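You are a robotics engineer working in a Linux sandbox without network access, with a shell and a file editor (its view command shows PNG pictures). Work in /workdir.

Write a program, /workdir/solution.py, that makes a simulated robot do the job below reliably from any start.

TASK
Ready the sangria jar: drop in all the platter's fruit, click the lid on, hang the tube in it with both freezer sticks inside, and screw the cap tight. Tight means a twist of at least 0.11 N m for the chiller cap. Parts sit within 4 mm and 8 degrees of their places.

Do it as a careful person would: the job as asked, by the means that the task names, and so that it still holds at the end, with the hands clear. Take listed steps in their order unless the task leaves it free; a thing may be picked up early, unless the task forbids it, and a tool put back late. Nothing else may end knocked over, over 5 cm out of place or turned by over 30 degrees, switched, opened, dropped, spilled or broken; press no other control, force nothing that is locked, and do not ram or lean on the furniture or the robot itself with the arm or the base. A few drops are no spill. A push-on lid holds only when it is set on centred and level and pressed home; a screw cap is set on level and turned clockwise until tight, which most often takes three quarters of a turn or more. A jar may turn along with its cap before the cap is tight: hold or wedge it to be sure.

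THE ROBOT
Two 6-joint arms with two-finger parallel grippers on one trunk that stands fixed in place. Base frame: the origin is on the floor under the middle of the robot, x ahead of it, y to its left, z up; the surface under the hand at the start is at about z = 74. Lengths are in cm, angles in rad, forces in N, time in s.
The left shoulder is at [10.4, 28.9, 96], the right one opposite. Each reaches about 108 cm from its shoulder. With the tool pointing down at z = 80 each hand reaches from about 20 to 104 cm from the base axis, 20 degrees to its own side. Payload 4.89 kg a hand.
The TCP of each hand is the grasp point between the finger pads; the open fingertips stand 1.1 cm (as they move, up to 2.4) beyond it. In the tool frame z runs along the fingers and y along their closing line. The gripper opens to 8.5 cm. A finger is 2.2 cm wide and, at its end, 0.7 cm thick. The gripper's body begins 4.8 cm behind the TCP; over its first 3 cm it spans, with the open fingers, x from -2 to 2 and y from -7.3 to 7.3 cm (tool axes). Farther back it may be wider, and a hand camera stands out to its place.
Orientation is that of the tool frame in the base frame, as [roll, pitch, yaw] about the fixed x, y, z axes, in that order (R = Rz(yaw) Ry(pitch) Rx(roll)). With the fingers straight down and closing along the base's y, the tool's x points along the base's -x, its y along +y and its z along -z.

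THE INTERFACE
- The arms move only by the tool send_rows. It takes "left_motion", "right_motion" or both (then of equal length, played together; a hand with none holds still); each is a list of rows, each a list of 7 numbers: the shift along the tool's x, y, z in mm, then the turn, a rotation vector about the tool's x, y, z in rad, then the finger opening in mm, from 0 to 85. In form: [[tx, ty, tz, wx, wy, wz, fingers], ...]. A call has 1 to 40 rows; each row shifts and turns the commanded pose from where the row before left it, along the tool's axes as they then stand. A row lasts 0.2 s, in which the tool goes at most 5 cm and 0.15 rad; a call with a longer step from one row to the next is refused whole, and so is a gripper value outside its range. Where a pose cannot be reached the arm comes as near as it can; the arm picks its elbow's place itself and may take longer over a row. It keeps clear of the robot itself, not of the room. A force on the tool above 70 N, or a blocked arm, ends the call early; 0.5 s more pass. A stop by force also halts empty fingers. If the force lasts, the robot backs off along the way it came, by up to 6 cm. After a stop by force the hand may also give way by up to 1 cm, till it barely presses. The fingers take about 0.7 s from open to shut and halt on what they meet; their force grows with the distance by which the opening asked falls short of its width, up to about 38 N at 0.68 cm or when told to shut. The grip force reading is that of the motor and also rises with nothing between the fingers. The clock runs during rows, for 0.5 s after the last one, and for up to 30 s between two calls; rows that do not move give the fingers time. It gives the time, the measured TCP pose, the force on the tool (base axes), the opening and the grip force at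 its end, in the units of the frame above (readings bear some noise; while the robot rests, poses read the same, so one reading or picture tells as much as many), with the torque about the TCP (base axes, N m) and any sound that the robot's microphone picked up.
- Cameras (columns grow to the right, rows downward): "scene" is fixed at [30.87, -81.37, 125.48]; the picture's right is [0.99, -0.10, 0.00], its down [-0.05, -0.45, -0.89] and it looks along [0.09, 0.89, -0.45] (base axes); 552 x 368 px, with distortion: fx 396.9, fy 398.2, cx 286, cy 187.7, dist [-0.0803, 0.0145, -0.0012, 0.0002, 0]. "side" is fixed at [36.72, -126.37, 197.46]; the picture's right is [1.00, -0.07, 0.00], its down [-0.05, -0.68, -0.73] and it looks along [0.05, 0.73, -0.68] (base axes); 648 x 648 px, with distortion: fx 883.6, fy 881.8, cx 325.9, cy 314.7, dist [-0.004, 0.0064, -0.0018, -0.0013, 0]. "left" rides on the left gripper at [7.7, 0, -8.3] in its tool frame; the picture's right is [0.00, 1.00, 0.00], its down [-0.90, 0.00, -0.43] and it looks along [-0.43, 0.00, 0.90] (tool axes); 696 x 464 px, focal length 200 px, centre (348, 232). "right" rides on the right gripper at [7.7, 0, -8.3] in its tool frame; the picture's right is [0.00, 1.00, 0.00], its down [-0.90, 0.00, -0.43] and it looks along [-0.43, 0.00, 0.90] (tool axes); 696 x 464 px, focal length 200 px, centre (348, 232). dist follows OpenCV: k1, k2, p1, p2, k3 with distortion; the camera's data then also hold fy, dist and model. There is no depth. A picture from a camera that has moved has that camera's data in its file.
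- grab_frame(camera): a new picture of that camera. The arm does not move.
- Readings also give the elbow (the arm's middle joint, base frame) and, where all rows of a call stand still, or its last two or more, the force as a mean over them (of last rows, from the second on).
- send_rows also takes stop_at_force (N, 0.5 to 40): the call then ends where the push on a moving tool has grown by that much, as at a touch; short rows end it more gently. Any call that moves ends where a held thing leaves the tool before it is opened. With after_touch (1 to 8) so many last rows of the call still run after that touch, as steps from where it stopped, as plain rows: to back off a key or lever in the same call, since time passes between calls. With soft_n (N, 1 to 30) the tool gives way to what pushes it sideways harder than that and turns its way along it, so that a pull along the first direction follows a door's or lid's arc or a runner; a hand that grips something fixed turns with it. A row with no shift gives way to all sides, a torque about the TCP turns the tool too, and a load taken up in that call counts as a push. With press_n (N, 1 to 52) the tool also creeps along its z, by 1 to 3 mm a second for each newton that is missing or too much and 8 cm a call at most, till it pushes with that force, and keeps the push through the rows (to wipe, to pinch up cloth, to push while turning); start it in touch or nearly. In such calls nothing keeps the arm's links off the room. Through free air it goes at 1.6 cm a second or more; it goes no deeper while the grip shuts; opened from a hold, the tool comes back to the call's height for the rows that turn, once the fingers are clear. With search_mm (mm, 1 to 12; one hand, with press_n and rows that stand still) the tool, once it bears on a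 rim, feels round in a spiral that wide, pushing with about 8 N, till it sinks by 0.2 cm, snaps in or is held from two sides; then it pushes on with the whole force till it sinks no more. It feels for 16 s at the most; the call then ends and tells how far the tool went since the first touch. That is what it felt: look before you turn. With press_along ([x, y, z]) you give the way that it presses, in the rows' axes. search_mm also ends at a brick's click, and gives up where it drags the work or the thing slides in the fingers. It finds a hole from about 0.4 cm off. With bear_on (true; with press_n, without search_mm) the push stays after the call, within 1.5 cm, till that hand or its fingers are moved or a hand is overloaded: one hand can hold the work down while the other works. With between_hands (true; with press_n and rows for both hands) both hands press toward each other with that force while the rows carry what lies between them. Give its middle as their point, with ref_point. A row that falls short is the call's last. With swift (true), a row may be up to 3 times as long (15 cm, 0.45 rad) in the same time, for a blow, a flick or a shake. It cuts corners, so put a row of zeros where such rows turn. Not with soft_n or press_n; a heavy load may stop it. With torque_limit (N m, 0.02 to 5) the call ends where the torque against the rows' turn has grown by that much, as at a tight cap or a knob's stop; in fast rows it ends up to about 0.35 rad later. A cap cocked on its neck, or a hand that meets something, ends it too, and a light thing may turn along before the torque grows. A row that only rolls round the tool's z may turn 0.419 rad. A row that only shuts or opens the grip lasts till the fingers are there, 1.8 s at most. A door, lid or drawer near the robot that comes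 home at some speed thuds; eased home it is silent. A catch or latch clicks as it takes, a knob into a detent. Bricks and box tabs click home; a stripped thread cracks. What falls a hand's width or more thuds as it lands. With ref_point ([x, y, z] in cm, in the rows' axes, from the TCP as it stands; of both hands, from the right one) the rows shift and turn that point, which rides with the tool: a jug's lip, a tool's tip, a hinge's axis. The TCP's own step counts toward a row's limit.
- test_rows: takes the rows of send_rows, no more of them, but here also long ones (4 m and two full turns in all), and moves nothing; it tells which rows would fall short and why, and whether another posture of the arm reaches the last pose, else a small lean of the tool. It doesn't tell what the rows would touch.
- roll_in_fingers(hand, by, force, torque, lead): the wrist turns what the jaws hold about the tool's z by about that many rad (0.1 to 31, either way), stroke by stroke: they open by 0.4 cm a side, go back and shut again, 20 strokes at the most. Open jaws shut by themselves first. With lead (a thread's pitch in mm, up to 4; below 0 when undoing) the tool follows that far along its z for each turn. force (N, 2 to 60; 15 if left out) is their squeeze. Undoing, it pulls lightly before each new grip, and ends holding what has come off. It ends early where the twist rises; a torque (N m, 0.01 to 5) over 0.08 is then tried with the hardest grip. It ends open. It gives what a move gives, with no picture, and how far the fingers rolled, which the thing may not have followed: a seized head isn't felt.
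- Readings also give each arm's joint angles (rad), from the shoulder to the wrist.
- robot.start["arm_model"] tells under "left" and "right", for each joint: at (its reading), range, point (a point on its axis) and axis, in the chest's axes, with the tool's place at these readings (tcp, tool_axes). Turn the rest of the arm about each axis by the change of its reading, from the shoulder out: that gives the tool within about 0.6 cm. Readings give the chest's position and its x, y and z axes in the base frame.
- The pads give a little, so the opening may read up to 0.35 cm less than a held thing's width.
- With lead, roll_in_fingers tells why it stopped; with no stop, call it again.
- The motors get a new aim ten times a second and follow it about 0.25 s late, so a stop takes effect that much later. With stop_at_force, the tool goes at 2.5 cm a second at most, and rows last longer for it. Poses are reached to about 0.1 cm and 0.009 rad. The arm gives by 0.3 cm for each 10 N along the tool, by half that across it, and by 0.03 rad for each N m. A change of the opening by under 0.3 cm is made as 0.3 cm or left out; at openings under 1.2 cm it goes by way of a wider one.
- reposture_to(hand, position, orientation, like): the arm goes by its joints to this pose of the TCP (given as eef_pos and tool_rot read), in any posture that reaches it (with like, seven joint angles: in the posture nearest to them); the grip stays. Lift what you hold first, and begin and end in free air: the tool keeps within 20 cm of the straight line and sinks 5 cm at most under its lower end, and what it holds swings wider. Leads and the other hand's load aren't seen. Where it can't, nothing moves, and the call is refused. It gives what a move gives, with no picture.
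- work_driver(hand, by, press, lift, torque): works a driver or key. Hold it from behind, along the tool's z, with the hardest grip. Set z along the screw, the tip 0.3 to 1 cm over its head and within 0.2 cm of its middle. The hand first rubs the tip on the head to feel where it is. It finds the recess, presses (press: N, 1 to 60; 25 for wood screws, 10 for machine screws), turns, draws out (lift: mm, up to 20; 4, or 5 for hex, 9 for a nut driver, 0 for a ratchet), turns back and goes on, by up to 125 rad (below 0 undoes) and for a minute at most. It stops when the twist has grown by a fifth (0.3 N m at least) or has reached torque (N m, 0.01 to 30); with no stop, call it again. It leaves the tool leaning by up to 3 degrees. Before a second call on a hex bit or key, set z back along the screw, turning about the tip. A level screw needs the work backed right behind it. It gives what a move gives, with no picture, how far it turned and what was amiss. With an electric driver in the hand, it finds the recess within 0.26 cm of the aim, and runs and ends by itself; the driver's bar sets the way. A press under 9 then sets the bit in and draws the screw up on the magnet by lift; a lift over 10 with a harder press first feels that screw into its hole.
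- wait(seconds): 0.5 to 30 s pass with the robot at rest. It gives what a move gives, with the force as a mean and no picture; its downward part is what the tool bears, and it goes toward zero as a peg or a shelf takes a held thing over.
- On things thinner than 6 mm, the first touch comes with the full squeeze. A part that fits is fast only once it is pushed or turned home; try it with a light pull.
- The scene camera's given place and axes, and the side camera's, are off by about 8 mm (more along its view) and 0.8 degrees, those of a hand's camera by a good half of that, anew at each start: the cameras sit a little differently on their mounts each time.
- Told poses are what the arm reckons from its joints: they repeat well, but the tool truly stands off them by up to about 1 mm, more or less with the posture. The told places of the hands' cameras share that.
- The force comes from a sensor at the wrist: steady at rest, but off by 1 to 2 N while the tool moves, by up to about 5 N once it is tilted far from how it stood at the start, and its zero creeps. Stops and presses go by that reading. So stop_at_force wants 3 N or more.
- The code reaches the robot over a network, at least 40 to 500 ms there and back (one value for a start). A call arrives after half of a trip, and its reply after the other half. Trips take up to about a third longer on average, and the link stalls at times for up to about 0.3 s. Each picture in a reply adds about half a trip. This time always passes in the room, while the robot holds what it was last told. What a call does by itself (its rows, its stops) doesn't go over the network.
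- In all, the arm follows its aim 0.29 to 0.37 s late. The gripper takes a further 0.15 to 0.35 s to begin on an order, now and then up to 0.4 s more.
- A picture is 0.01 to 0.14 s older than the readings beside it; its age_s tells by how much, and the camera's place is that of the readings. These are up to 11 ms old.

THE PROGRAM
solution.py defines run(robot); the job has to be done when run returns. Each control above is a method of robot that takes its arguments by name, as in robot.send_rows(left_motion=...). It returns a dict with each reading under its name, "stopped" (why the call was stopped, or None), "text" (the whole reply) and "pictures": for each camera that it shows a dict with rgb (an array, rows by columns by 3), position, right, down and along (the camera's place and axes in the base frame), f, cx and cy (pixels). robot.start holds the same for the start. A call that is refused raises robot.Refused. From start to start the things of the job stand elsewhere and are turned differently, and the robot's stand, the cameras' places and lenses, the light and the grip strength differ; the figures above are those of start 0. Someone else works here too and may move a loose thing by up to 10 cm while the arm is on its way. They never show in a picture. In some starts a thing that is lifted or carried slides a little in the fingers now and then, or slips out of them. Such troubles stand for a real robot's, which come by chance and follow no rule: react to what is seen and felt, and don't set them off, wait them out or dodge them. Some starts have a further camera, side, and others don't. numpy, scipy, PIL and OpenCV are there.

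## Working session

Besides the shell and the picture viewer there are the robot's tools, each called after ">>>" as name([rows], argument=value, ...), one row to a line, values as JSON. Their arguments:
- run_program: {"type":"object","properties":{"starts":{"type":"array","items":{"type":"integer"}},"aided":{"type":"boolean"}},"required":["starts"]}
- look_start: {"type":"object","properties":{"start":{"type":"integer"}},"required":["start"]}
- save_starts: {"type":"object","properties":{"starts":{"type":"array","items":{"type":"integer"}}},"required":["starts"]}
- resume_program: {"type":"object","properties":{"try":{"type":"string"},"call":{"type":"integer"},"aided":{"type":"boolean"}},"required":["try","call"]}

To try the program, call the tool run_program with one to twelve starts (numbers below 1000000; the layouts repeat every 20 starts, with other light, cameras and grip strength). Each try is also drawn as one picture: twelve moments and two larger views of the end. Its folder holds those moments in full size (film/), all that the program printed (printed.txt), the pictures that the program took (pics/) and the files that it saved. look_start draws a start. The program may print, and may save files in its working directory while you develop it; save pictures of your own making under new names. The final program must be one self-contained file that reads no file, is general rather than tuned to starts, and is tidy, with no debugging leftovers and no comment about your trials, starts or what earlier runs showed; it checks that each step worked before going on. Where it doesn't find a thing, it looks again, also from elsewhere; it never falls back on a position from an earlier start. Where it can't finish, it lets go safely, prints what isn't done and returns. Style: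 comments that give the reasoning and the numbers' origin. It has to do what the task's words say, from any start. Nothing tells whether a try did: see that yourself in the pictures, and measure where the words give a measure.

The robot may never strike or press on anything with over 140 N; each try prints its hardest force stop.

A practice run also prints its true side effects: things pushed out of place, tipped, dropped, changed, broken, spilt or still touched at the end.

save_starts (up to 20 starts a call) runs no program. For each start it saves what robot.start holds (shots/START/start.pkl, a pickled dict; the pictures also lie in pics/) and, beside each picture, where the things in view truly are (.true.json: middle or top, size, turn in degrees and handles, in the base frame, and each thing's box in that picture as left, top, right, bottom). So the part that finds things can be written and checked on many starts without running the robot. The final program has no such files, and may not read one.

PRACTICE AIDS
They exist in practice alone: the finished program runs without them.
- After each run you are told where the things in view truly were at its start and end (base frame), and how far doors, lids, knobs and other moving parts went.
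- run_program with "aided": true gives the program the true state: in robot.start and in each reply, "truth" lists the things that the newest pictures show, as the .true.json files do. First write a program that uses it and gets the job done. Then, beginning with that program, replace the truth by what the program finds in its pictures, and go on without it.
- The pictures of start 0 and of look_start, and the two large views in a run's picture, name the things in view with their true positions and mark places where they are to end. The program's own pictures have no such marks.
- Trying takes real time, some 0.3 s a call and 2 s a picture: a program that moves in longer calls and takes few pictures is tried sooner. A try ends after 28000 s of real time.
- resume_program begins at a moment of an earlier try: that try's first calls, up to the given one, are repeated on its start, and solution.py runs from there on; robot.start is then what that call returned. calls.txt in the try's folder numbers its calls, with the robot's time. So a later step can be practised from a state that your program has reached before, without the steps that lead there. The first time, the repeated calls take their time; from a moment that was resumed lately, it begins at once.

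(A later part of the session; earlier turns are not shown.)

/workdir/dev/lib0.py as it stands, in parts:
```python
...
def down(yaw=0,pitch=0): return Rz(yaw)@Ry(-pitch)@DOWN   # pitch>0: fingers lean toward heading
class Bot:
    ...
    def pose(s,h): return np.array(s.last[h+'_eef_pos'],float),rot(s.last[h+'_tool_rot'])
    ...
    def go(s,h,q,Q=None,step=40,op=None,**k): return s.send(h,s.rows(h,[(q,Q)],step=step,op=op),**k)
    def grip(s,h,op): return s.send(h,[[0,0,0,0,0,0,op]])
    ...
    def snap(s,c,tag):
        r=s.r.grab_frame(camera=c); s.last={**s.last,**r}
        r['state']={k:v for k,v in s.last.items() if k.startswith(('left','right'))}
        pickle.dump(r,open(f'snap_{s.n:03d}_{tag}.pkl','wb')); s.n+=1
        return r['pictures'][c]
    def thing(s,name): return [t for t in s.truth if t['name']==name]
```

>>> run_program(starts=[0], aided=true)

```text
start 0: the program ran to its end; ended at 182 s after 139 calls; force stops 0; side effects: sg cap is still touched; picture: runs/011_start0/film.png
truly, at the start (base frame, cm): sangria jar middle [31.9, 1.7, 83.0], turned 153.0 degrees; orange chunk middle [40.9, 32.4, 75.7], turned -129.0 degrees; orange chunk middle [49.5, 20.1, 75.7], turned 113.0 degrees; orange chunk middle [55.2, 27.2, 75.7], turned -118.0 degrees; apple chunk middle [41.9, 26.4, 75.7], turned 89.0 degrees; apple chunk middle [47.9, 33.4, 75.7], turned 72.0 degrees; small strawberry middle [42.6, 19.3, 75.9], turned -159.0 degrees; small strawberry middle [48.6, 26.5, 75.9], turned -89.0 degrees; small strawberry middle [54.4, 34.7, 75.9], turned 50.0 degrees; chiller tube middle [56.0, 6.3, 79.3], turned 94.0 degrees; freezer stick middle [54.2, -23.2, 76.4], turned 46.0 degrees; freezer stick middle [46.0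, -35.7, 76.4], turned 155.0 degrees; jar lid middle [50.0, -6.4, 75.6], turned 155.0 degrees; chiller cap middle [36.9, -19.9, 75.4], turned 132.0 degrees; leaflet middle [73.9, -10.0, 87.3], turned -88.0 degrees; fruit platter middle [48.5, 26.8, 74.7], turned -86.0 degrees
truly, at the end (base frame, cm): sangria jar middle [31.8, 1.6, 83.0], turned 152.0 degrees; orange chunk middle [40.9, 32.4, 75.7], turned -129.0 degrees; orange chunk middle [49.5, 20.1, 75.7], turned 113.0 degrees; orange chunk middle [55.2, 27.2, 75.7], turned -118.0 degrees; apple chunk middle [41.9, 26.4, 75.7], turned 89.0 degrees; apple chunk middle [47.9, 33.4, 75.7], turned 72.0 degrees; small strawberry middle [42.6, 19.3, 75.9], turned -159.0 degrees; small strawberry middle [48.6, 26.5, 75.9], turned -89.0 degrees; small strawberry middle [54.4, 34.7, 75.9], turned 50.0 degrees; chiller tube middle [31.7, 1.6, 90.5], turned 93.0 degrees; freezer stick middle [31.7, 1.5, 88.0], turned 46.0 degrees; freezer stick middle [46.0, -35.7, 76.4], turned 155.0 degrees; jar lid middle [31.8, 1.6, 92.8], turned 155.0 degrees; chiller cap middle [31.7, 1.6, 97.9], turned 133.0 degrees; fruit platter middle [48.5, 26.8, 74.7], turned -86.0 degrees
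lid 0.15 [-0.01  0.18] [ 0.06  0.08 95.17] [-0.2, -2.1, 0.7] [-0.01, -0.06, 0.03] S 
lid 0.25 [0.02 0.26] [ 0.06  0.13 95.2 ] [0.2, -2.2, 0.7] [-0.03, -0.02, 0.03] S 
lid 0.35 [0.05 0.31] [ 0.11  0.24 95.2 ] [-0.5, -2.8, 0.4] [-0.01, -0.05, 0.01] S 
lid 0.5 [-0.01  0.53] [-0.03  0.55 95.84] [-0.3, -0.3, 0.9] [0.09, -0.06, 0.03] S 
lid 0.7 [-0.03  0.74] [-0.04  0.73 95.86] [0.1, -0.2, 0.0] [0.05, -0.03, 0.0] S 
press t 49.5 right [32.0, 1.73, 94.71] [3.14, 0.004, 3.129] F [-2.1, -3.0, 34.1] M [-0.25, 0.2, -0.1] w 4.32 37.8 stop None [('heard', 'snap')]
 t 51.2 right [32.0, 1.72, 94.71] [3.14, 0.002, 3.133] F [1.5, 1.6, 7.5] M [-0.08, -0.09, -0.14] w 4.32 37.7 stop None []
tube 0.1 [0.   0.08] [  0.04   0.12 104.  ] [0.0, -0.1, -0.5] [0.01, 0.0, 0.04]  
tube 0.2 [-0.05  0.15] [ -0.02   0.12 104.04] [-0.1, -0.3, -1.0] [-0.11, -0.1, 0.01]  
tube 0.3 [0.03 0.28] [  0.03   0.24 105.53] [-0.1, -0.6, -0.6] [0.02, 0.01, 0.01] S 
tube 0.4 [-0.01  0.36] [ -0.04   0.29 105.51] [-0.1, -1.5, 0.1] [-0.12, -0.04, 0.04] S 
stick 0.15 [0.03 0.19] [  0.05   0.09 100.5 ] [0.1, -0.1, -0.3] [0.02, 0.02, 0.01]  
stick 0.25 [-0.04  0.31] [ -0.03   0.1  100.51] [-0.2, -0.1, -0.4] [0.02, -0.03, 0.02]  
stick 0.35 [0.   0.32] [  0.05   0.3  101.49] [-0.3, -0.8, -0.9] [-0.01, -0.05, 0.02] S 
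stick 0.5 [-0.04  0.51] [ -0.01   0.37 101.61] [-0.1, -1.3, 0.2] [0.02, -0.09, 0.01] S 
cap 0 [-0.06 -0.01] [ 0.1   0.01 97.51] [1.8, -0.4, 0.6] [0.12, 0.04, 0.02] S 
cap 0.15 [-0.01  0.15] [ 0.02  0.04 97.56] [0.1, -2.7, -0.8] [0.04, -0.07, 0.02] S 
cap 0.25 [0.06 0.21] [ 0.06  0.2  99.13] [-0.3, -0.5, -0.7] [0.06, -0.01, 0.01] S 
cap 0.35 [-0.03  0.42] [ 0.    0.45 99.24] [-0.1, -0.2, 0.1] [0.04, 0.0, 0.01] S 
cap 0.5 [0.03 0.47] [ 0.03  0.51 99.23] [0.1, -0.1, 0.2] [0.05, 0.01, 0.02] S
```

```bash
cd /workdir; cat dev/lib0.py > solution.py; cat >> solution.py <<'E'
def wrap(a,p=2*np.pi): return (a+p/2)%p-p/2
def tip(w): return 1.05+(np.sqrt(5.71**2-(w/2-.49)**2)-4.3)
def hand_pts(w):
    t=tip(w); P=[]
    for s in(1,-1):
        for x in(-1,1):
            P+=[[1.1*x,s*(w/2+1.1),t],[1.1*x,s*(w/2+1.3),t-3.7],[1.9*x,s*(w/2+3.2),t-4.5],[1.9*x,s*6.9,-7.3]]
        P+=[[-5.5,1.9*s,-8.5],[9.9,2.2*s,-8.6],[7,2.2*s,-8.6]]
    P+=[[3.9*np.cos(a),3.9*np.sin(a),-10.5] for a in np.arange(0,6.28,.5)]
    return np.array(P)
def run(robot):
    b=Bot(robot); T={}
    log=open('log.txt','w')
    def say(*a): print('%.0f'%b.last['time'],*a,file=log,flush=True)
    def upd(tr):
        for t in tr:
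            key=min([k for k in T if k[0]==t['name']] or [None],key=lambda k: np.linalg.norm(np.array(T[k]['centre'])-t['centre']) if k else 0)
            if key is None or np.linalg.norm(np.array(T[key]['centre'])-t['centre'])>.5 and first[0]: key=(t['name'],len(T))
            T[key]=t
    first=[True]; upd(b.truth); first[0]=False
    def look(h,tag):
        b.last=robot.wait(seconds=0.5); b.snap(h,tag); return b.last['truth']
    def near(tr,name,p):
        c=[t for t in tr if t['name']==name]
        return min(c,key=lambda t:np.linalg.norm(np.array(t['centre'])-p)) if c else None
    J=np.array(b.thing('sangria jar')[0]['centre']); L=np.array(b.thing('jar lid')[0]['centre'])
    F=[t for t in T.values() if 'chunk' in t['name'] or 'straw' in t['name']]; PC=np.mean([t['centre'] for t in F],0)
    def park(h):
        p=b.pose(h)[0]; b.go(h,[p[0],p[1],max(p[2],104)])
        b.go(h,[38,max(PC[1],J[1]+24),112] if h=='left' else [40,-42,112],down())
    b.go('left',[52,24,112],down()); look('left','overL'); park('left')
    b.go('right',[52,-16,112],down()); look('right','overR')
    for h in('right','left'):
        d=(L-J)[:2]; S=J[:2]+12*d/np.linalg.norm(d)
        for yaw in(-1.6,0,1.6): b.go(h,[*S,104],down(yaw)); look(h,'calA')
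        for yaw in(1.9,.65,-.65,-1.9): b.go(h,[*J[:2],98],down(yaw)); look(h,'calB')
        if h=='right': park(h)
    done=set()
    def best_yaw(key,p,w,yaws):
        P=hand_pts(w); sc=[]
        for y in yaws:
            Q=P@down(y).T+p; c=3
            for k,t in T.items():
                if k==key or k in done or 'platter' in k[0]: continue
                if k[0]=='leaflet':
                    a=np.radians(t['yaw']+90); u=(Q-t['centre'])@[np.cos(a),np.sin(a),0]+9.65-(Q[:,2]-74)*.55; c=min(c,(-u).min()*.85); continue
                dr=np.linalg.norm(Q[:,:2]-t['centre'][:2],axis=1)-t['size'][0]/2; dz=Q[:,2]-t['foot_top_z'][1]-(4 if 'jar' in k[0][-3:] else 0)
                c=min(c,np.maximum(dr,dz).min())
            sc.append(c-.3*abs(y))
        return yaws[int(np.argmax(sc))]
    def up(h,z): p=b.pose(h)[0]; b.go(h,[p[0],p[1],max(z,p[2])])
    def pick(h,key,z,op,shut,zc,tag):
        for attempt in range(3):
            t=T[key]; c=np.array(t['centre'])
            ys=np.arange(-2,2.01,.2)
            if 'chunk' in key[0]: ys=[wrap(np.radians(t['yaw']),np.pi)]
            yaw=best_yaw(key,[c[0],c[1],z],op/10,ys)
            up(h,101); b.go(h,[c[0],c[1],101],down(yaw),op=op); b.go(h,[c[0],c[1],z+7],down(yaw))
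            u=near(look(h,tag+'hover'),key[0],c)
            if u is None: say('gone',key); u=near(robot.grab_frame(camera='side')['truth'],key[0],c)
            T[key]=u
            if np.linalg.norm(u['centre']-c)>.5: say('MOVED at hover',key,c,u); continue
            b.go(h,[*u['centre'][:2],z],down(yaw),step=10,stop_at_force=8)
            if b.last['stopped']: say('stopped',key,b.last['stopped'])
            u=near(look(h,tag+'low'),key[0],c); T[key]=u
            if np.linalg.norm(u['centre']-c)>.5: say('MOVED at low',key,c,u); continue
            if shut: b.grip(h,shut+8)
            b.grip(h,shut); P,R=b.pose(h); rel=R.T@(u['centre']-P)
            say(tag,'w',b.last[h+'_width'],b.last[h+'_finger_force'],'yaw %.1f'%yaw)
            b.go(h,[P[0],P[1],zc],down(yaw)); ev(h,'lift'); return rel
    def ev(h,tag):
        if b.last['stopped'] or b.last.get('heard'): say('EVENT',tag,b.last['stopped'],b.last.get('heard'),b.pose(h)[0],b.last[h+'_width'])
    def held(h,key,rel,tag):
        nonlocal J
        tr=look(h,tag); P,R=b.pose(h); u=near(tr,key[0],P+R@rel); j=near(tr,'sangria jar',J)
        if j is not None:
            if np.linalg.norm(j['centre']-J)>.5: say('JAR MOVED',J,j)
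            J=np.array(j['centre'])
        if u is None or np.linalg.norm(u['centre']-P-R@rel)>4:
            robot.wait(seconds=2); u=near(robot.grab_frame(camera='side')['truth'],key[0],T[key]['centre'])
            say('LOST',key,u,b.last[h+'_width']); 
            if u is not None: T[key]=u
            return None
        r=R.T@(u['centre']-P)
        if np.linalg.norm(r-rel)>.2 or u['tilt']>1: say('SLID',key,(r-rel).round(2),u['tilt'])
        return r
    def over(h,key,rel,zlook,zover,tag):
        b.go(h,[J[0]+6,J[1],zlook],down()); ev(h,'carry'); rel=held(h,key,rel,tag+'jar')
        if rel is None: return None
        b.go(h,[*(J-down()@rel)[:2],zlook],down()); ev(h,'over'); b.go(h,[*(J-down()@rel)[:2],zover],down()); ev(h,'down')
        return held(h,key,rel,tag+'over')
    h='left'
    for d in((7,0,94),(3,-6,90)): b.go(h,[*(PC[:2]+d[:2]),100],down()); b.go(h,[*(PC[:2]+d[:2]),d[2]],down()); look(h,'platter')
    for key in [k for k in T if 'chunk' in k[0] or 'straw' in k[0]]:
        tag=key[0][:3].replace('sma','ber')
        for attempt in range(2):
            rel=pick(h,key,77.4,43,{'ber':26.5,'ora':23,'app':23}[tag],98,tag)
            if rel is None: break
            b.go(h,[J[0]+3,J[1],98],down()); ev(h,'carry'); rel=held(h,key,rel,tag+'jar')
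            if rel is None:
                if np.linalg.norm((T[key]['centre']-J)[:2])<6 or T[key]['centre'][2]<70: break
                continue
            b.go(h,[*J[:2],97],down()); b.go(h,[*J[:2],92.5],down()); ev(h,'down'); b.grip(h,43); break
        done.add(key)
    up(h,101); b.go(h,[*(PC[:2]+[7,0]),101],down()); b.go(h,[*(PC[:2]+[7,0]),94],down()); look(h,'empty')
    Z=[[0,0,0,0,0,0,0]]; cur=['left']
    for name,z,op,zc,zover,zlo in(('jar lid',77.8,66,99,97,94.6),('chiller tube',85.3,62,108,106.5,96),('freezer stick',80,44,104,102.8,98.7),('freezer stick',80,44,104,102.8,98.7),('chiller cap',77.4,74,102,100.2,96.5)):
        key=[k for k in T if k[0]==name and k not in done][0]; tag=name.split()[1]
        h='left' if T[key]['centre'][1]>J[1]+12 else 'right'
        if h!=cur[0]: park(cur[0]); cur[0]=h
        rel=pick(h,key,z,op,0,zc,tag)
        if rel is not None: rel=over(h,key,rel,zc,zover,tag)
        if rel is None: say('GIVE UP'); up(h,104); look(h,'lost'); return
        b.go(h,[*(J-down()@rel)[:2],zover],down()); b.go(h,[*(J-down()@rel)[:2],zlo],down(),step=4,stop_at_force=6); say(tag,'set',b.pose(h)[0][2],b.last[h+'_wrist_force'])
        if tag=='lid':
            b.last=robot.send_rows(**{h+'_motion':Z*8},press_n=35); say('press',b.pose(h)[0][2],b.last.get('heard')); b.go(h,b.pose(h)[0]+[0,0,1.4],step=3)
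        if tag=='cap':
            r=robot.roll_in_fingers(hand=h,by=10,force=30,lead=4); b.last=r; say(r['text'][-400:]); b.open[h]=62
        b.grip(h,op); done.add(key); up(h,b.pose(h)[0][2]+4); b.go(h,[J[0]+3,J[1],103],down()); look(h,tag+'done')
E
```

```text
(no output)
```

>>> run_program(starts=[1,2,3,4,5,6], aided=true)

```text
start 1: the program ran to its end; ended at 308 s after 221 calls; force stops 0; side effects: none; picture: runs/012_start1/film.png
truly, at the start (base frame, cm): sangria jar middle [58.3, -6.3, 83.0], turned 7.0 degrees; orange chunk middle [44.1, 38.1, 75.7], turned -131.0 degrees; orange chunk middle [52.3, 25.5, 75.7], turned 111.0 degrees; orange chunk middle [58.3, 32.5, 75.7], turned -120.0 degrees; apple chunk middle [44.9, 32.0, 75.7], turned 87.0 degrees; apple chunk middle [51.1, 38.9, 75.7], turned 70.0 degrees; small strawberry middle [45.4, 25.0, 75.9], turned -161.0 degrees; small strawberry middle [51.6, 32.0, 75.9], turned -90.0 degrees; small strawberry middle [57.7, 40.0, 75.9], turned 48.0 degrees; chiller tube middle [43.5, 15.4, 79.3], turned -69.0 degrees; freezer stick middle [61.7, 9.7, 76.4], turned 13.0 degrees; freezer stick middle [47.3, -19.1, 76.4], turned 180.0 degrees; jar lid middle [41.4, 2.2, 75.6], turned 155.0 degrees; chiller cap middle [62.7, -27.7, 75.4], turned -42.0 degrees; fruit platter middle [51.6, 32.3, 74.7], turned -88.0 degrees; leaflet middle [83.5, 8.2, 87.3], turned -91.0 degrees
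truly, at the end (base frame, cm): sangria jar middle [58.3, -6.3, 83.0], turned 7.0 degrees; orange chunk middle [58.5, -8.9, 76.0], turned -177.0 degrees; orange chunk middle [62.2, -5.1, 75.8], turned 99.0 degrees; apple chunk middle [61.8, -8.2, 76.1], turned 87.0 degrees; apple chunk middle [57.5, -6.6, 78.5], turned -10.0 degrees; small strawberry middle [60.0, -8.1, 78.7], turned -135.0 degrees; small strawberry middle [59.4, -2.5, 76.1], turned 22.0 degrees; small strawberry middle [58.2, -6.4, 81.2], turned 36.0 degrees; chiller tube middle [43.5, 15.4, 79.3], turned -69.0 degrees; freezer stick middle [61.7, 9.7, 76.4], turned 13.0 degrees; freezer stick middle [47.3, -19.1, 76.4], turned 180.0 degrees; jar lid middle [41.1, 2.6, 75.6], turned 162.0 degrees; chiller cap middle [62.7, -27.7, 75.4], turned -42.0 degrees; leaflet middle [83.5, 8.2, 87.3], turned -91.0 degrees; fruit platter middle [51.6, 32.3, 74.7], turned -88.0 degrees

start 2: the program ran to its end; ended at 494 s after 326 calls; force stops 0; side effects: none; picture: runs/012_start2/film.png
truly, at the start (base frame, cm): sangria jar middle [38.0, 1.0, 83.0], turned 166.0 degrees; orange chunk middle [35.8, 31.0, 75.7], turned -140.0 degrees; orange chunk middle [42.0, 17.4, 75.7], turned 102.0 degrees; orange chunk middle [49.0, 23.3, 75.7], turned -129.0 degrees; apple chunk middle [35.7, 25.0, 75.7], turned 78.0 degrees; apple chunk middle [42.9, 30.7, 75.7], turned 61.0 degrees; small strawberry middle [35.1, 17.9, 75.9], turned -170.0 degrees; small strawberry middle [42.3, 23.8, 75.9], turned -99.0 degrees; small strawberry middle [49.6, 30.8, 75.9], turned 40.0 degrees; chiller tube middle [27.5, -28.0, 79.3], turned -45.0 degrees; freezer stick middle [57.4, -30.2,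 76.4], turned -67.0 degrees; freezer stick middle [45.0, -28.3, 76.4], turned 112.0 degrees; jar lid middle [41.9, -16.6, 75.6], turned -94.0 degrees; chiller cap middle [56.5, -7.1, 75.4], turned -14.0 degrees; leaflet middle [73.7, -3.7, 87.3], turned -93.0 degrees; fruit platter middle [42.3, 24.1, 74.7], turned -97.0 degrees
truly, at the end (base frame, cm): sangria jar middle [37.9, 1.0, 83.0], turned 166.0 degrees; orange chunk middle [38.0, 1.3, 76.0], turned 179.0 degrees; orange chunk middle [41.7, 1.9, 75.8], turned 101.0 degrees; orange chunk middle [38.1, 2.1, 78.5], turned 177.0 degrees; apple chunk middle [35.9, -2.3, 75.8], turned -41.0 degrees; apple chunk middle [34.4, 1.2, 75.8], turned -57.0 degrees; small strawberry middle [39.3, -1.6, 76.1], turned -169.0 degrees; small strawberry middle [37.9, 1.1, 81.2], turned -111.0 degrees; small strawberry middle [34.1, -1.3, 76.9], turned 173.0 degrees; chiller tube middle [37.9, 1.0, 90.5], turned -45.0 degrees; freezer stick middle [38.0, 1.0, 88.0], turned -65.0 degrees; freezer stick middle [38.0, 1.1, 92.8], turned 112.0 degrees; jar lid middle [37.9, 1.0, 92.8], turned -94.0 degrees; chiller cap middle [37.9, 1.0, 94.9], turned 133.0 degrees; fruit platter middle [42.3, 24.1, 74.7], turned -97.0 degrees; leaflet middle [73.7, -3.7, 87.3], turned -93.0 degrees

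start 3: the program ran to its end; ended at 508 s after 326 calls; force stops 0; side effects: none; picture: runs/012_start3/film.png
truly, at the start (base frame, cm): sangria jar middle [49.8, -0.6, 83.0], turned -109.0 degrees; orange chunk middle [34.7, 33.5, 75.7], turned -147.0 degrees; orange chunk middle [39.1, 19.2, 75.7], turned 95.0 degrees; orange chunk middle [46.7, 24.1, 75.7], turned -136.0 degrees; apple chunk middle [33.8, 27.5, 75.7], turned 71.0 degrees; apple chunk middle [41.7, 32.3, 75.7], turned 54.0 degrees; small strawberry middle [32.3, 20.6, 75.9], turned -177.0 degrees; small strawberry middle [40.2, 25.5, 75.9], turned -107.0 degrees; small strawberry middle [48.3, 31.5, 75.9], turned 32.0 degrees; chiller tube middle [53.4, -20.0, 79.3], turned 143.0 degrees; freezer stick middle [33.4, 0.0, 76.4], turned 70.0 degrees; freezer stick middle [46.1, -27.4, 76.4], turned 126.0 degrees; jar lid middle [31.9, -10.5, 75.6], turned -20.0 degrees; chiller cap middle [38.1, -26.7, 75.4], turned 0.0 degrees; leaflet middle [73.1, 0.6, 87.3], turned -86.0 degrees; fruit platter middle [40.2, 25.8, 74.7], turned -104.0 degrees
truly, at the end (base frame, cm): sangria jar middle [49.9, -0.6, 83.0], turned -109.0 degrees; orange chunk middle [49.2, 3.1, 76.0], turned -163.0 degrees; orange chunk middle [49.2, -4.7, 76.0], turned 172.0 degrees; orange chunk middle [49.7, -0.5, 76.0], turned -176.0 degrees; apple chunk middle [52.6, -1.9, 76.0], turned -7.0 degrees; apple chunk middle [51.1, -2.2, 78.5], turned -9.0 degrees; small strawberry middle [46.6, 0.9, 76.3], turned -38.0 degrees; small strawberry middle [47.0, 2.8, 78.2], turned 129.0 degrees; small strawberry middle [52.9, 1.2, 76.2], turned 179.0 degrees; chiller tube middle [49.8, -0.6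, 90.5], turned 142.0 degrees; freezer stick middle [49.8, -0.6, 88.0], turned 73.0 degrees; freezer stick middle [49.9, -0.5, 92.8], turned 121.0 degrees; jar lid middle [49.9, -0.6, 92.8], turned -8.0 degrees; chiller cap middle [49.9, -0.6, 94.9], turned 147.0 degrees; leaflet middle [73.1, 0.6, 87.3], turned -86.0 degrees; fruit platter middle [40.2, 25.8, 74.7], turned -104.0 degrees

start 4: the program ran to its end; ended at 518 s after 330 calls; force stops 0; side effects: none; picture: runs/012_start4/film.png
truly, at the start (base frame, cm): sangria jar middle [55.1, -7.1, 83.0], turned 50.0 degrees; orange chunk middle [51.2, 39.0, 75.7], turned -131.0 degrees; orange chunk middle [59.4, 26.5, 75.7], turned 111.0 degrees; orange chunk middle [65.3, 33.4, 75.7], turned -120.0 degrees; apple chunk middle [52.0, 33.0, 75.7], turned 87.0 degrees; apple chunk middle [58.2, 39.8, 75.7], turned 70.0 degrees; small strawberry middle [52.5, 26.0, 75.9], turned -161.0 degrees; small strawberry middle [58.7, 32.9, 75.9], turned -91.0 degrees; small strawberry middle [64.8, 40.9, 75.9], turned 48.0 degrees; chiller tube middle [36.9, 5.5, 79.3], turned 7.0 degrees; freezer stick middle [50.8, -20.8, 76.4], turned 109.0 degrees; freezer stick middle [59.6, -31.3, 76.4], turned 32.0 degrees; jar lid middle [38.9, -8.3, 75.6], turned 92.0 degrees; chiller cap middle [40.6, -22.5, 75.4], turned 70.0 degrees; fruit platter middle [58.6, 33.2, 74.7], turned -88.0 degrees; leaflet middle [79.3, -12.7, 87.3], turned -89.0 degrees
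truly, at the end (base frame, cm): sangria jar middle [55.1, -7.1, 83.0], turned 50.0 degrees; orange chunk middle [55.4, -4.6, 76.0], turned 168.0 degrees; orange chunk middle [55.1, -11.0, 76.6], turned 174.0 degrees; orange chunk middle [53.0, -7.3, 76.2], turned 158.0 degrees; apple chunk middle [59.0, -8.3, 75.8], turned -105.0 degrees; apple chunk middle [56.6, -7.7, 75.8], turned 75.0 degrees; small strawberry middle [51.3, -5.1, 76.2], turned -79.0 degrees; small strawberry middle [53.4, -3.0, 76.2], turned 155.0 degrees; small strawberry middle [54.2, -8.2, 77.9], turned 53.0 degrees; chiller tube middle [55.1, -7.1, 90.5], turned 8.0 degrees; freezer stick middle [55.1, -7.1, 88.0], turned 85.0 degrees; freezer stick middle [55.0, -7.1, 92.8], turned 34.0 degrees; jar lid middle [55.1, -7.1, 92.8], turned 93.0 degrees; chiller cap middle [55.1, -7.1, 94.9], turned -142.0 degrees; leaflet middle [79.3, -12.7, 87.3], turned -89.0 degrees; fruit platter middle [58.6, 33.2, 74.7], turned -88.0 degrees

start 5: the program ran to its end; ended at 600 s after 326 calls; force stops 0; side effects: none; picture: runs/012_start5/film.png
truly, at the start (base frame, cm): sangria jar middle [46.3, 6.4, 83.0], turned 179.0 degrees; orange chunk middle [36.2, 35.8, 75.7], turned -111.0 degrees; orange chunk middle [48.2, 27.0, 75.7], turned 131.0 degrees; orange chunk middle [51.4, 35.5, 75.7], turned -100.0 degrees; apple chunk middle [39.0, 30.5, 75.7], turned 107.0 degrees; apple chunk middle [42.4, 39.0, 75.7], turned 91.0 degrees; small strawberry middle [41.9, 24.0, 75.9], turned -140.0 degrees; small strawberry middle [45.3, 32.7, 75.9], turned -70.0 degrees; small strawberry middle [48.2, 42.4, 75.9], turned 69.0 degrees; chiller tube middle [41.4, -17.6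, 79.3], turned 9.0 degrees; freezer stick middle [28.5, -8.7, 76.4], turned 157.0 degrees; freezer stick middle [33.7, -31.6, 76.4], turned -22.0 degrees; jar lid middle [31.4, 5.3, 75.6], turned -161.0 degrees; chiller cap middle [57.2, -8.1, 75.4], turned -72.0 degrees; fruit platter middle [45.2, 33.0, 74.7], turned -67.0 degrees; leaflet middle [74.3, -5.4, 87.3], turned -89.0 degrees
truly, at the end (base frame, cm): sangria jar middle [46.3, 6.4, 83.0], turned 179.0 degrees; orange chunk middle [46.7, 7.9, 76.0], turned -179.0 degrees; orange chunk middle [43.1, 4.4, 75.8], turned 3.0 degrees; apple chunk middle [46.1, 2.1, 76.0], turned 114.0 degrees; apple chunk middle [45.0, 4.9, 77.0], turned -147.0 degrees; small strawberry middle [46.4, 10.8, 76.3], turned 172.0 degrees; small strawberry middle [49.5, 8.1, 76.1], turned 12.0 degrees; small strawberry middle [48.6, 2.5, 78.6], turned -5.0 degrees; chiller tube middle [46.3, 6.4, 90.5], turned 9.0 degrees; freezer stick middle [46.3, 6.3, 88.0], turned 157.0 degrees; freezer stick middle [46.2, 6.4, 92.8], turned -22.0 degrees; jar lid middle [46.3, 6.4, 92.8], turned -162.0 degrees; chiller cap middle [46.3, 6.4, 94.9], turned 73.0 degrees; leaflet middle [74.3, -5.4, 87.3], turned -89.0 degrees; fruit platter middle [45.2, 33.0, 74.7], turned -67.0 degrees

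start 6: the program ran to its end; ended at 593 s after 326 calls; force stops 0; side effects: none; picture: runs/012_start6/film.png
truly, at the start (base frame, cm): sangria jar middle [50.3, -4.3, 83.0], turned -121.0 degrees; orange chunk middle [45.5, 31.2, 75.7], turned -148.0 degrees; orange chunk middle [49.7, 16.8, 75.7], turned 94.0 degrees; orange chunk middle [57.4, 21.7, 75.7], turned -137.0 degrees; apple chunk middle [44.6, 25.2, 75.7], turned 70.0 degrees; apple chunk middle [52.5, 29.9, 75.7], turned 53.0 degrees; small strawberry middle [43.0, 18.3, 75.9], turned -178.0 degrees; small strawberry middle [50.9, 23.2, 75.9], turned -107.0 degrees; small strawberry middle [59.1, 29.1, 75.9], turned 31.0 degrees; chiller tube middle [64.2, -0.1, 79.3], turned 123.0 degrees; freezer stick middle [65.1, -6.3, 76.4], turned 124.0 degrees; freezer stick middle [36.8, 5.4, 76.4], turned -108.0 degrees; jar lid middle [61.2, -32.1, 75.6], turned 80.0 degrees; chiller cap middle [46.0, -21.7, 75.4], turned -119.0 degrees; leaflet middle [78.9, -9.0, 87.3], turned -90.0 degrees; fruit platter middle [51.0, 23.5, 74.7], turned -105.0 degrees
truly, at the end (base frame, cm): sangria jar middle [50.3, -4.3, 83.0], turned -121.0 degrees; orange chunk middle [50.5, -4.0, 76.0], turned 178.0 degrees; orange chunk middle [49.8, -0.6, 75.8], turned -171.0 degrees; orange chunk middle [54.0, -2.6, 75.8], turned 112.0 degrees; apple chunk middle [49.7, -8.4, 76.1], turned -11.0 degrees; apple chunk middle [46.9, -4.5, 76.1], turned -11.0 degrees; small strawberry middle [52.2, -0.7, 76.5], turned 80.0 degrees; small strawberry middle [46.9, -1.5, 76.5], turned -178.0 degrees; small strawberry middle [52.7, -6.8, 76.1], turned -147.0 degrees; chiller tube middle [50.3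, -4.2, 90.5], turned 158.0 degrees; freezer stick middle [50.4, -4.3, 88.0], turned -180.0 degrees; freezer stick middle [50.3, -4.2, 92.8], turned -109.0 degrees; jar lid middle [50.3, -4.3, 92.8], turned 78.0 degrees; chiller cap middle [50.3, -4.3, 94.9], turned 28.0 degrees; leaflet middle [78.9, -9.0, 87.3], turned -90.0 degrees; fruit platter middle [51.0, 23.5, 74.7], turned -105.0 degrees
```

```bash
cd /workdir; for s in 1 2 3 4 5 6; do echo == $s; grep -E "MOVED|SLID|LOST|GIVE|gone|stopped|EVENT" runs/012_start$s/log.txt | cut -c1-300; done; tail -32 runs/012_start2/log.txt | cut -c1-250
```

```text
== 1
98 SLID ('orange chunk', 1) [ 0.07 -0.07  0.26] 0
172 SLID ('apple chunk', 4) [-0.17 -0.02  0.17] 1
300 EVENT lift stopped in row 6 (right hand): the held thing left the tool; the commanded pose is now the measured one None [41.31  2.17 97.27] 2.4
303 LOST ('jar lid', 12) {'name': 'jar lid', 'centre': [41.1, 2.6, 75.6], 'size': [9.8, 9.8, 3.2], 'yaw': 162.0, 'tilt': 0, 'foot_top_z': [74.0, 77.2]} 0.0
303 GIVE UP
== 2
== 3
132 SLID ('orange chunk', 2) [0.08 0.03 0.  ] 3
418 SLID ('freezer stick', 11) [ 0.04 -0.03  0.34] 1
== 4
287 SLID ('small strawberry', 8) [ 0.04 -0.05  0.02] 3
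== 5
335 SLID ('small strawberry', 8) [-0.09  0.18  0.05] 2
== 6
96 ora w 2.56 8.0 yaw 0.7
120 ora w 2.56 7.8 yaw -1.4
145 ora w 2.56 7.4 yaw 0.9
169 app w 2.64 11.6 yaw 1.4
194 app w 2.64 11.2 yaw 1.1
218 ber w 2.83 2.8 yaw -0.0
241 ber w 2.83 3.9 yaw -0.0
267 ber w 2.71 1.4 yaw -0.0
299 lid w 4.37 29.8 yaw -0.0
311 lid set 95.14 [-0.2, -0.3, 1.4]
314 press 94.71 snap
334 tube w 4.04 29.8 yaw -0.0
351 tube set 96.66 [0.8, 0.6, 0.7]
370 stick w 2.4 29.9 yaw -0.0
383 stick set 98.73 [0.5, 0.6, 0.6]
401 stick w 2.4 29.8 yaw -0.0
415 stick set 98.74 [0.5, 0.2, 0.1]
433 cap w 5.12 29.7 yaw -0.0
445 cap set 97.45 [-1.6, 1.1, 0.8]
488  0.005, 2.583]
right_wrist_force: [0.2, 0.3, 0.5]
right_mean force: [0.39, 0.22, 0.39]
right_moment: [-0.04, 0.06, 0.0]
right_width: 6.43
right_finger_force: 0.0
right_joint angles: [0.681, 0.152, 0.0, 1.866, 2.025, 1.574, 1.239]
right_elbow: [10.59, -37.41, 138.0]
chest position: [0.01, -0.01, 96.01]
chest axes: [[1.0, 0.0, 0.0], [0.0, 1.0, 0.0], [0.0, 0.0, 1.0]]
fingers rolled: 10.001
strokes: 5
```

```bash
cd /workdir; python3 - <<'E'
s=open('solution.py').read()
s=s.replace("""        rel=pick(h,key,z,op,0,zc,tag)
        if rel is not None: rel=over(h,key,rel,zc,zover,tag)
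""","""        for attempt in range(3):
            rel=pick(h,key,z,op,0,zc,tag)
            if rel is not None: rel=over(h,key,rel,zc,zover,tag)
            if rel is not None or T[key]['tilt']>5 or abs(T[key]['foot_top_z'][0]-74)>.3: break
""")
s=s.replace("""if rel is None: say('GIVE UP'); up(h,104); look(h,'lost'); return""","""if rel is None:
            say('GIVE UP'); up(h,104); b.grip(h,85); c=T[key]['centre']; b.go(h,[c[0],c[1],104],down()); look(h,'lost'); b.go(h,[c[0],c[1],97],down()); look(h,'lost'); return""")
open('solution.py','w').write(s); open('dev/aided1.py','w').write(s)
E
```

```text
(no output)
```

>>> run_program(starts=[7,8,9,10,11,12,13], aided=true)

```text
start 7: the program ran to its end; ended at 516 s after 326 calls; force stops 0; side effects: none; picture: runs/013_start7/film.png
truly, at the start (base frame, cm): sangria jar middle [55.2, 5.7, 83.0], turned 115.0 degrees; orange chunk middle [50.7, 39.8, 75.7], turned -144.0 degrees; orange chunk middle [56.0, 25.8, 75.7], turned 99.0 degrees; orange chunk middle [63.3, 31.3, 75.7], turned -132.0 degrees; apple chunk middle [50.2, 33.8, 75.7], turned 74.0 degrees; apple chunk middle [57.7, 39.1, 75.7], turned 58.0 degrees; small strawberry middle [49.1, 26.8, 75.9], turned -173.0 degrees; small strawberry middle [56.7, 32.2, 75.9], turned -103.0 degrees; small strawberry middle [64.4, 38.7, 75.9], turned 36.0 degrees; chiller tube middle [65.6, -31.3, 79.3], turned 179.0 degrees; freezer stick middle [56.3, -15.3, 76.4], turned -153.0 degrees; freezer stick middle [69.3, 3.1, 76.4], turned -118.0 degrees; jar lid middle [39.7, 4.2, 75.6], turned -3.0 degrees; chiller cap middle [45.0, -23.0, 75.4], turned -104.0 degrees; fruit platter middle [56.7, 32.5, 74.7], turned -100.0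 degrees; leaflet middle [83.6, -11.0, 87.3], turned -91.0 degrees
truly, at the end (base frame, cm): sangria jar middle [55.2, 5.7, 83.0], turned 115.0 degrees; orange chunk middle [55.1, 5.7, 76.0], turned 168.0 degrees; orange chunk middle [51.7, 7.8, 75.8], turned -117.0 degrees; orange chunk middle [53.8, 9.2, 76.1], turned -121.0 degrees; apple chunk middle [52.0, 3.7, 76.3], turned -3.0 degrees; apple chunk middle [57.4, 4.2, 76.0], turned -26.0 degrees; small strawberry middle [55.1, 6.5, 78.7], turned -165.0 degrees; small strawberry middle [58.4, 2.5, 78.3], turned -161.0 degrees; small strawberry middle [54.9, 2.7, 76.1], turned -30.0 degrees; chiller tube middle [55.2, 5.7, 90.5], turned 179.0 degrees; freezer stick middle [55.2, 5.7, 88.0], turned -148.0 degrees; freezer stick middle [55.1, 5.8, 92.8], turned -54.0 degrees; jar lid middle [55.2, 5.7, 92.8], turned -7.0 degrees; chiller cap middle [55.2, 5.7, 94.9], turned 43.0 degrees; leaflet middle [83.6, -11.0, 87.3], turned -91.0 degrees; fruit platter middle [56.7, 32.5, 74.7], turned -100.0 degrees

start 8: the program ran to its end; ended at 620 s after 326 calls; force stops 0; side effects: none; picture: runs/013_start8/film.png
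truly, at the start (base frame, cm): sangria jar middle [57.3, 5.1, 83.0], turned -125.0 degrees; orange chunk middle [37.0, 39.8, 75.7], turned -138.0 degrees; orange chunk middle [43.7, 26.4, 75.7], turned 104.0 degrees; orange chunk middle [50.4, 32.6, 75.7], turned -127.0 degrees; apple chunk middle [37.1, 33.8, 75.7], turned 80.0 degrees; apple chunk middle [44.0, 39.8, 75.7], turned 63.0 degrees; small strawberry middle [36.7, 26.7, 75.9], turned -167.0 degrees; small strawberry middle [43.7, 32.9, 75.9], turned -97.0 degrees; small strawberry middle [50.7, 40.1, 75.9], turned 42.0 degrees; chiller tube middle [34.5, -0.8, 79.3], turned 114.0 degrees; freezer stick middle [45.1, -22.1, 76.4], turned 52.0 degrees; freezer stick middle [40.8, 1.7, 76.4], turned 38.0 degrees; jar lid middle [39.4, -12.1, 75.6], turned -80.0 degrees; chiller cap middle [35.2, -24.1, 75.4], turned 61.0 degrees; fruit platter middle [43.7, 33.2, 74.7], turned -94.0 degrees; leaflet middle [78.9, -4.0, 87.3], turned -90.0 degrees
truly, at the end (base frame, cm): sangria jar middle [57.3, 5.1, 83.0], turned -125.0 degrees; orange chunk middle [57.4, 5.4, 76.0], turned 178.0 degrees; orange chunk middle [56.8, 8.6, 76.2], turned -176.0 degrees; orange chunk middle [60.7, 5.2, 76.1], turned -104.0 degrees; apple chunk middle [53.9, 3.1, 76.3], turned -11.0 degrees; apple chunk middle [53.7, 6.3, 76.1], turned 82.0 degrees; small strawberry middle [58.3, 2.0, 76.3], turned 128.0 degrees; small strawberry middle [59.3, 8.5, 76.1], turned 98.0 degrees; small strawberry middle [57.2, 5.2, 78.7], turned 47.0 degrees; chiller tube middle [57.3, 5.1, 90.5], turned 114.0 degrees; freezer stick middle [57.3, 5.0, 88.0], turned 62.0 degrees; freezer stick middle [57.4, 5.1, 92.8], turned 32.0 degrees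; jar lid middle [57.3, 5.1, 92.8], turned -79.0 degrees; chiller cap middle [57.3, 5.1, 94.9], turned -151.0 degrees; leaflet middle [78.9, -4.0, 87.3], turned -90.0 degrees; fruit platter middle [43.7, 33.2, 74.7], turned -94.0 degrees

start 9: the program ran to its end; ended at 447 s after 306 calls; force stops 0; side effects: none; picture: runs/013_start9/film.png
truly, at the start (base frame, cm): sangria jar middle [40.2, -13.2, 83.0], turned -114.0 degrees; orange chunk middle [45.7, 30.4, 75.7], turned -130.0 degrees; orange chunk middle [54.1, 17.9, 75.7], turned 112.0 degrees; orange chunk middle [59.9, 24.9, 75.7], turned -119.0 degrees; apple chunk middle [46.6, 24.4, 75.7], turned 88.0 degrees; apple chunk middle [52.7, 31.3, 75.7], turned 71.0 degrees; small strawberry middle [47.2, 17.3, 75.9], turned -160.0 degrees; small strawberry middle [53.3, 24.4, 75.9], turned -90.0 degrees; small strawberry middle [59.3, 32.4, 75.9], turned 49.0 degrees; chiller tube middle [65.2, -13.9, 79.3], turned -112.0 degrees; freezer stick middle [36.6, -30.5, 76.4], turned 105.0 degrees; freezer stick middle [56.4, 5.4, 76.4], turned -21.0 degrees; jar lid middle [59.1, -29.9, 75.6], turned 123.0 degrees; chiller cap middle [55.7, -1.6, 75.4], turned -93.0 degrees; leaflet middle [82.5, -18.2, 87.3], turned -95.0 degrees; spritzer glass middle [54.5, -57.5, 78.2], turned -90.0 degrees
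truly, at the end (base frame, cm): sangria jar middle [41.2, -20.9, 83.0], turned -114.0 degrees; chiller tube middle [41.2, -20.9, 90.5], turned -112.0 degrees; freezer stick middle [36.6, -30.5, 76.4], turned 105.0 degrees; freezer stick middle [56.4, 5.4, 76.4], turned -21.0 degrees; jar lid middle [41.2, -20.9, 92.8], turned 123.0 degrees; chiller cap middle [55.7, -1.6, 75.4], turned -93.0 degrees; spritzer glass middle [43.5, -57.5, 78.2], turned -90.0 degrees; spritzer glass middle [54.5, -57.5, 78.2], turned -90.0 degrees; fruit platter middle [53.2, 24.7, 74.7], turned -87.0 degrees; spritzer glass middle [43.5, -68.0, 78.2], turned -90.0 degrees

start 10: the program ran to its end; ended at 500 s after 326 calls; force stops 0; side effects: none; picture: runs/013_start10/film.png
truly, at the start (base frame, cm): sangria jar middle [49.8, -4.8, 83.0], turned 177.0 degrees; orange chunk middle [45.6, 33.3, 75.7], turned -121.0 degrees; orange chunk middle [55.9, 22.4, 75.7], turned 121.0 degrees; orange chunk middle [60.5, 30.3, 75.7], turned -110.0 degrees; apple chunk middle [47.5, 27.5, 75.7], turned 97.0 degrees; apple chunk middle [52.4, 35.3, 75.7], turned 80.0 degrees; small strawberry middle [49.2, 20.6, 75.9], turned -151.0 degrees; small strawberry middle [54.1, 28.6, 75.9], turned -80.0 degrees; small strawberry middle [58.7, 37.5, 75.9], turned 58.0 degrees; chiller tube middle [57.3, -29.6, 79.3], turned -67.0 degrees; freezer stick middle [38.4, -7.8, 76.4], turned 115.0 degrees; freezer stick middle [43.7, -32.2, 76.4], turned 100.0 degrees; jar lid middle [41.2, -20.2, 75.6], turned 157.0 degrees; chiller cap middle [38.6, -1.8, 75.4], turned -3.0 degrees; fruit platter middle [54.0, 28.9, 74.7], turned -78.0 degrees; leaflet middle [78.2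, -10.7, 87.3], turned -93.0 degrees
truly, at the end (base frame, cm): sangria jar middle [49.8, -4.8, 83.0], turned 177.0 degrees; orange chunk middle [49.9, -3.3, 76.0], turned 175.0 degrees; orange chunk middle [47.2, -5.7, 76.1], turned 145.0 degrees; orange chunk middle [52.6, -2.6, 76.4], turned 57.0 degrees; apple chunk middle [49.8, -6.1, 76.6], turned 156.0 degrees; apple chunk middle [51.6, -7.8, 75.8], turned -26.0 degrees; small strawberry middle [48.8, -8.9, 76.3], turned -148.0 degrees; small strawberry middle [50.3, -0.6, 76.1], turned 44.0 degrees; small strawberry middle [51.3, -2.5, 78.7], turned 147.0 degrees; chiller tube middle [49.7, -4.8, 90.5], turned -71.0 degrees; freezer stick middle [49.7, -4.7, 88.0], turned 50.0 degrees; freezer stick middle [49.8, -4.8, 92.8], turned 99.0 degrees; jar lid middle [49.7, -4.8, 92.8], turned 155.0 degrees; chiller cap middle [49.7, -4.8, 94.9], turned -160.0 degrees; leaflet middle [78.2, -10.7, 87.3], turned -93.0 degrees; fruit platter middle [54.0, 28.9, 74.7], turned -78.0 degrees

start 11: the program ran to its end; ended at 497 s after 326 calls; force stops 0; side effects: none; picture: runs/013_start11/film.png
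truly, at the start (base frame, cm): sangria jar middle [72.4, 0.4, 83.0], turned -113.0 degrees; orange chunk middle [57.7, 33.5, 75.7], turned -114.0 degrees; orange chunk middle [69.2, 23.9, 75.7], turned 128.0 degrees; orange chunk middle [72.8, 32.3, 75.7], turned -103.0 degrees; apple chunk middle [60.2, 28.0, 75.7], turned 104.0 degrees; apple chunk middle [64.1, 36.3, 75.7], turned 87.0 degrees; small strawberry middle [62.7, 21.3, 75.9], turned -144.0 degrees; small strawberry middle [66.6, 29.8, 75.9], turned -73.0 degrees; small strawberry middle [70.1, 39.3, 75.9], turned 65.0 degrees; chiller tube middle [52.5, -27.7, 79.3], turned -156.0 degrees; freezer stick middle [53.0, -19.1, 76.4], turned -2.0 degrees; freezer stick middle [85.0, -32.3, 76.4], turned 95.0 degrees; jar lid middle [55.4, -7.6, 75.6], turned 37.0 degrees; chiller cap middle [79.6, -17.3, 75.4], turned 104.0 degrees; spritzer glass middle [69.5, -52.5, 78.2], turned -90.0 degrees; spritzer glass middle [58.5, -52.5, 78.2], turned -90.0 degrees
truly, at the end (base frame, cm): sangria jar middle [72.4, 0.5, 83.0], turned -113.0 degrees; orange chunk middle [72.3, 0.4, 76.0], turned 179.0 degrees; orange chunk middle [71.9, -2.6, 76.1], turned 175.0 degrees; orange chunk middle [69.3, 2.9, 76.2], turned -170.0 degrees; apple chunk middle [75.1, -2.4, 76.2], turned 177.0 degrees; apple chunk middle [69.4, -1.4, 76.0], turned -4.0 degrees; small strawberry middle [73.5, -3.8, 78.0], turned 171.0 degrees; small strawberry middle [73.6, 3.6, 76.1], turned 62.0 degrees; small strawberry middle [71.9, 0.2, 78.7], turned 81.0 degrees; chiller tube middle [72.4, 0.5, 90.5], turned -161.0 degrees; freezer stick middle [72.4, 0.5, 88.0], turned -6.0 degrees; freezer stick middle [72.5, 0.4, 92.8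], turned 98.0 degrees; jar lid middle [72.4, 0.5, 92.8], turned 37.0 degrees; chiller cap middle [72.4, 0.5, 94.9], turned -108.0 degrees; leaflet middle [98.2, -1.7, 87.3], turned -86.0 degrees; fruit platter middle [66.5, 30.1, 74.7], turned -71.0 degrees

start 12: the program ran to its end; ended at 546 s after 326 calls; force stops 0; side effects: none; picture: runs/013_start12/film.png
truly, at the start (base frame, cm): sangria jar middle [43.3, 1.8, 83.0], turned -70.0 degrees; orange chunk middle [34.5, 31.1, 75.7], turned -121.0 degrees; orange chunk middle [44.8, 20.2, 75.7], turned 121.0 degrees; orange chunk middle [49.4, 28.1, 75.7], turned -110.0 degrees; apple chunk middle [36.3, 25.3, 75.7], turned 97.0 degrees; apple chunk middle [41.2, 33.1, 75.7], turned 81.0 degrees; small strawberry middle [38.1, 18.4, 75.9], turned -150.0 degrees; small strawberry middle [42.9, 26.4, 75.9], turned -80.0 degrees; small strawberry middle [47.5, 35.4, 75.9], turned 59.0 degrees; chiller tube middle [32.1, -23.0, 79.3], turned 50.0 degrees; freezer stick middle [56.5, 0.1, 76.4], turned -176.0 degrees; freezer stick middle [33.2, -14.2, 76.4], turned 110.0 degrees; jar lid middle [45.0, -20.2, 75.6], turned -53.0 degrees; chiller cap middle [30.3, 2.1, 75.4], turned 100.0 degrees; leaflet middle [72.7, -14.9, 87.3], turned -94.0 degrees; fruit platter middle [42.9, 26.7, 74.7], turned -77.0 degrees
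truly, at the end (base frame, cm): sangria jar middle [43.3, 1.8, 83.0], turned -70.0 degrees; orange chunk middle [43.7, 2.9, 76.0], turned -180.0 degrees; apple chunk middle [43.3, 0.3, 76.1], turned 175.0 degrees; apple chunk middle [43.9, 5.9, 76.0], turned -13.0 degrees; small strawberry middle [42.0, 6.3, 78.4], turned -131.0 degrees; small strawberry middle [39.4, 0.7, 76.1], turned -44.0 degrees; small strawberry middle [43.0, -2.5, 76.2], turned -52.0 degrees; chiller tube middle [43.3, 1.8, 90.5], turned 46.0 degrees; freezer stick middle [43.3, 1.8, 88.0], turned -136.0 degrees; freezer stick middle [43.4, 1.8, 92.8], turned 108.0 degrees; jar lid middle [43.3, 1.8, 92.8], turned -23.0 degrees; chiller cap middle [43.3, 1.8, 94.9], turned -110.0 degrees; leaflet middle [72.7, -14.9, 87.3], turned -94.0 degrees; fruit platter middle [42.9, 26.7, 74.7], turned -77.0 degrees

start 13: the program ran to its end; ended at 585 s after 326 calls; force stops 0; side effects: none; picture: runs/013_start13/film.png
truly, at the start (base frame, cm): sangria jar middle [54.1, 0.6, 83.0], turned -43.0 degrees; orange chunk middle [55.0, 38.1, 75.7], turned -133.0 degrees; orange chunk middle [62.8, 25.3, 75.7], turned 109.0 degrees; orange chunk middle [68.9, 32.1, 75.7], turned -122.0 degrees; apple chunk middle [55.6, 32.1, 75.7], turned 85.0 degrees; apple chunk middle [62.0, 38.7, 75.7], turned 68.0 degrees; small strawberry middle [55.8, 25.0, 75.9], turned -163.0 degrees; small strawberry middle [62.2, 31.8, 75.9], turned -92.0 degrees; small strawberry middle [68.6, 39.6, 75.9], turned 46.0 degrees; chiller tube middle [50.4, -28.5, 79.3], turned 149.0 degrees; freezer stick middle [36.2, -15.8, 76.4], turned 127.0 degrees; freezer stick middle [58.4, -27.9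, 76.4], turned 33.0 degrees; jar lid middle [34.6, -3.7, 75.6], turned -72.0 degrees; chiller cap middle [37.7, 9.9, 75.4], turned -102.0 degrees; fruit platter middle [62.2, 32.1, 74.7], turned -90.0 degrees; leaflet middle [77.4, -8.2, 87.3], turned -92.0 degrees
truly, at the end (base frame, cm): sangria jar middle [54.2, 0.6, 83.0], turned -44.0 degrees; orange chunk middle [54.0, 0.6, 76.0], turned 175.0 degrees; orange chunk middle [51.6, 3.5, 75.8], turned -121.0 degrees; orange chunk middle [57.2, 3.2, 75.8], turned 128.0 degrees; apple chunk middle [51.0, -1.9, 75.8], turned -47.0 degrees; apple chunk middle [50.6, 1.0, 76.7], turned 75.0 degrees; small strawberry middle [54.3, 1.4, 78.7], turned -174.0 degrees; small strawberry middle [56.7, -1.2, 76.1], turned -55.0 degrees; small strawberry middle [54.1, -3.0, 76.1], turned 9.0 degrees; chiller tube middle [54.2, 0.6, 90.5], turned 148.0 degrees; freezer stick middle [54.2, 0.7, 88.0], turned 117.0 degrees; freezer stick middle [54.2, 0.6, 92.8], turned 35.0 degrees; jar lid middle [54.2, 0.6, 92.8], turned -73.0 degrees; chiller cap middle [54.2, 0.6, 94.9], turned 43.0 degrees; leaflet middle [77.4, -8.2, 87.3], turned -92.0 degrees; fruit platter middle [62.2, 32.1, 74.7], turned -90.0 degrees
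```

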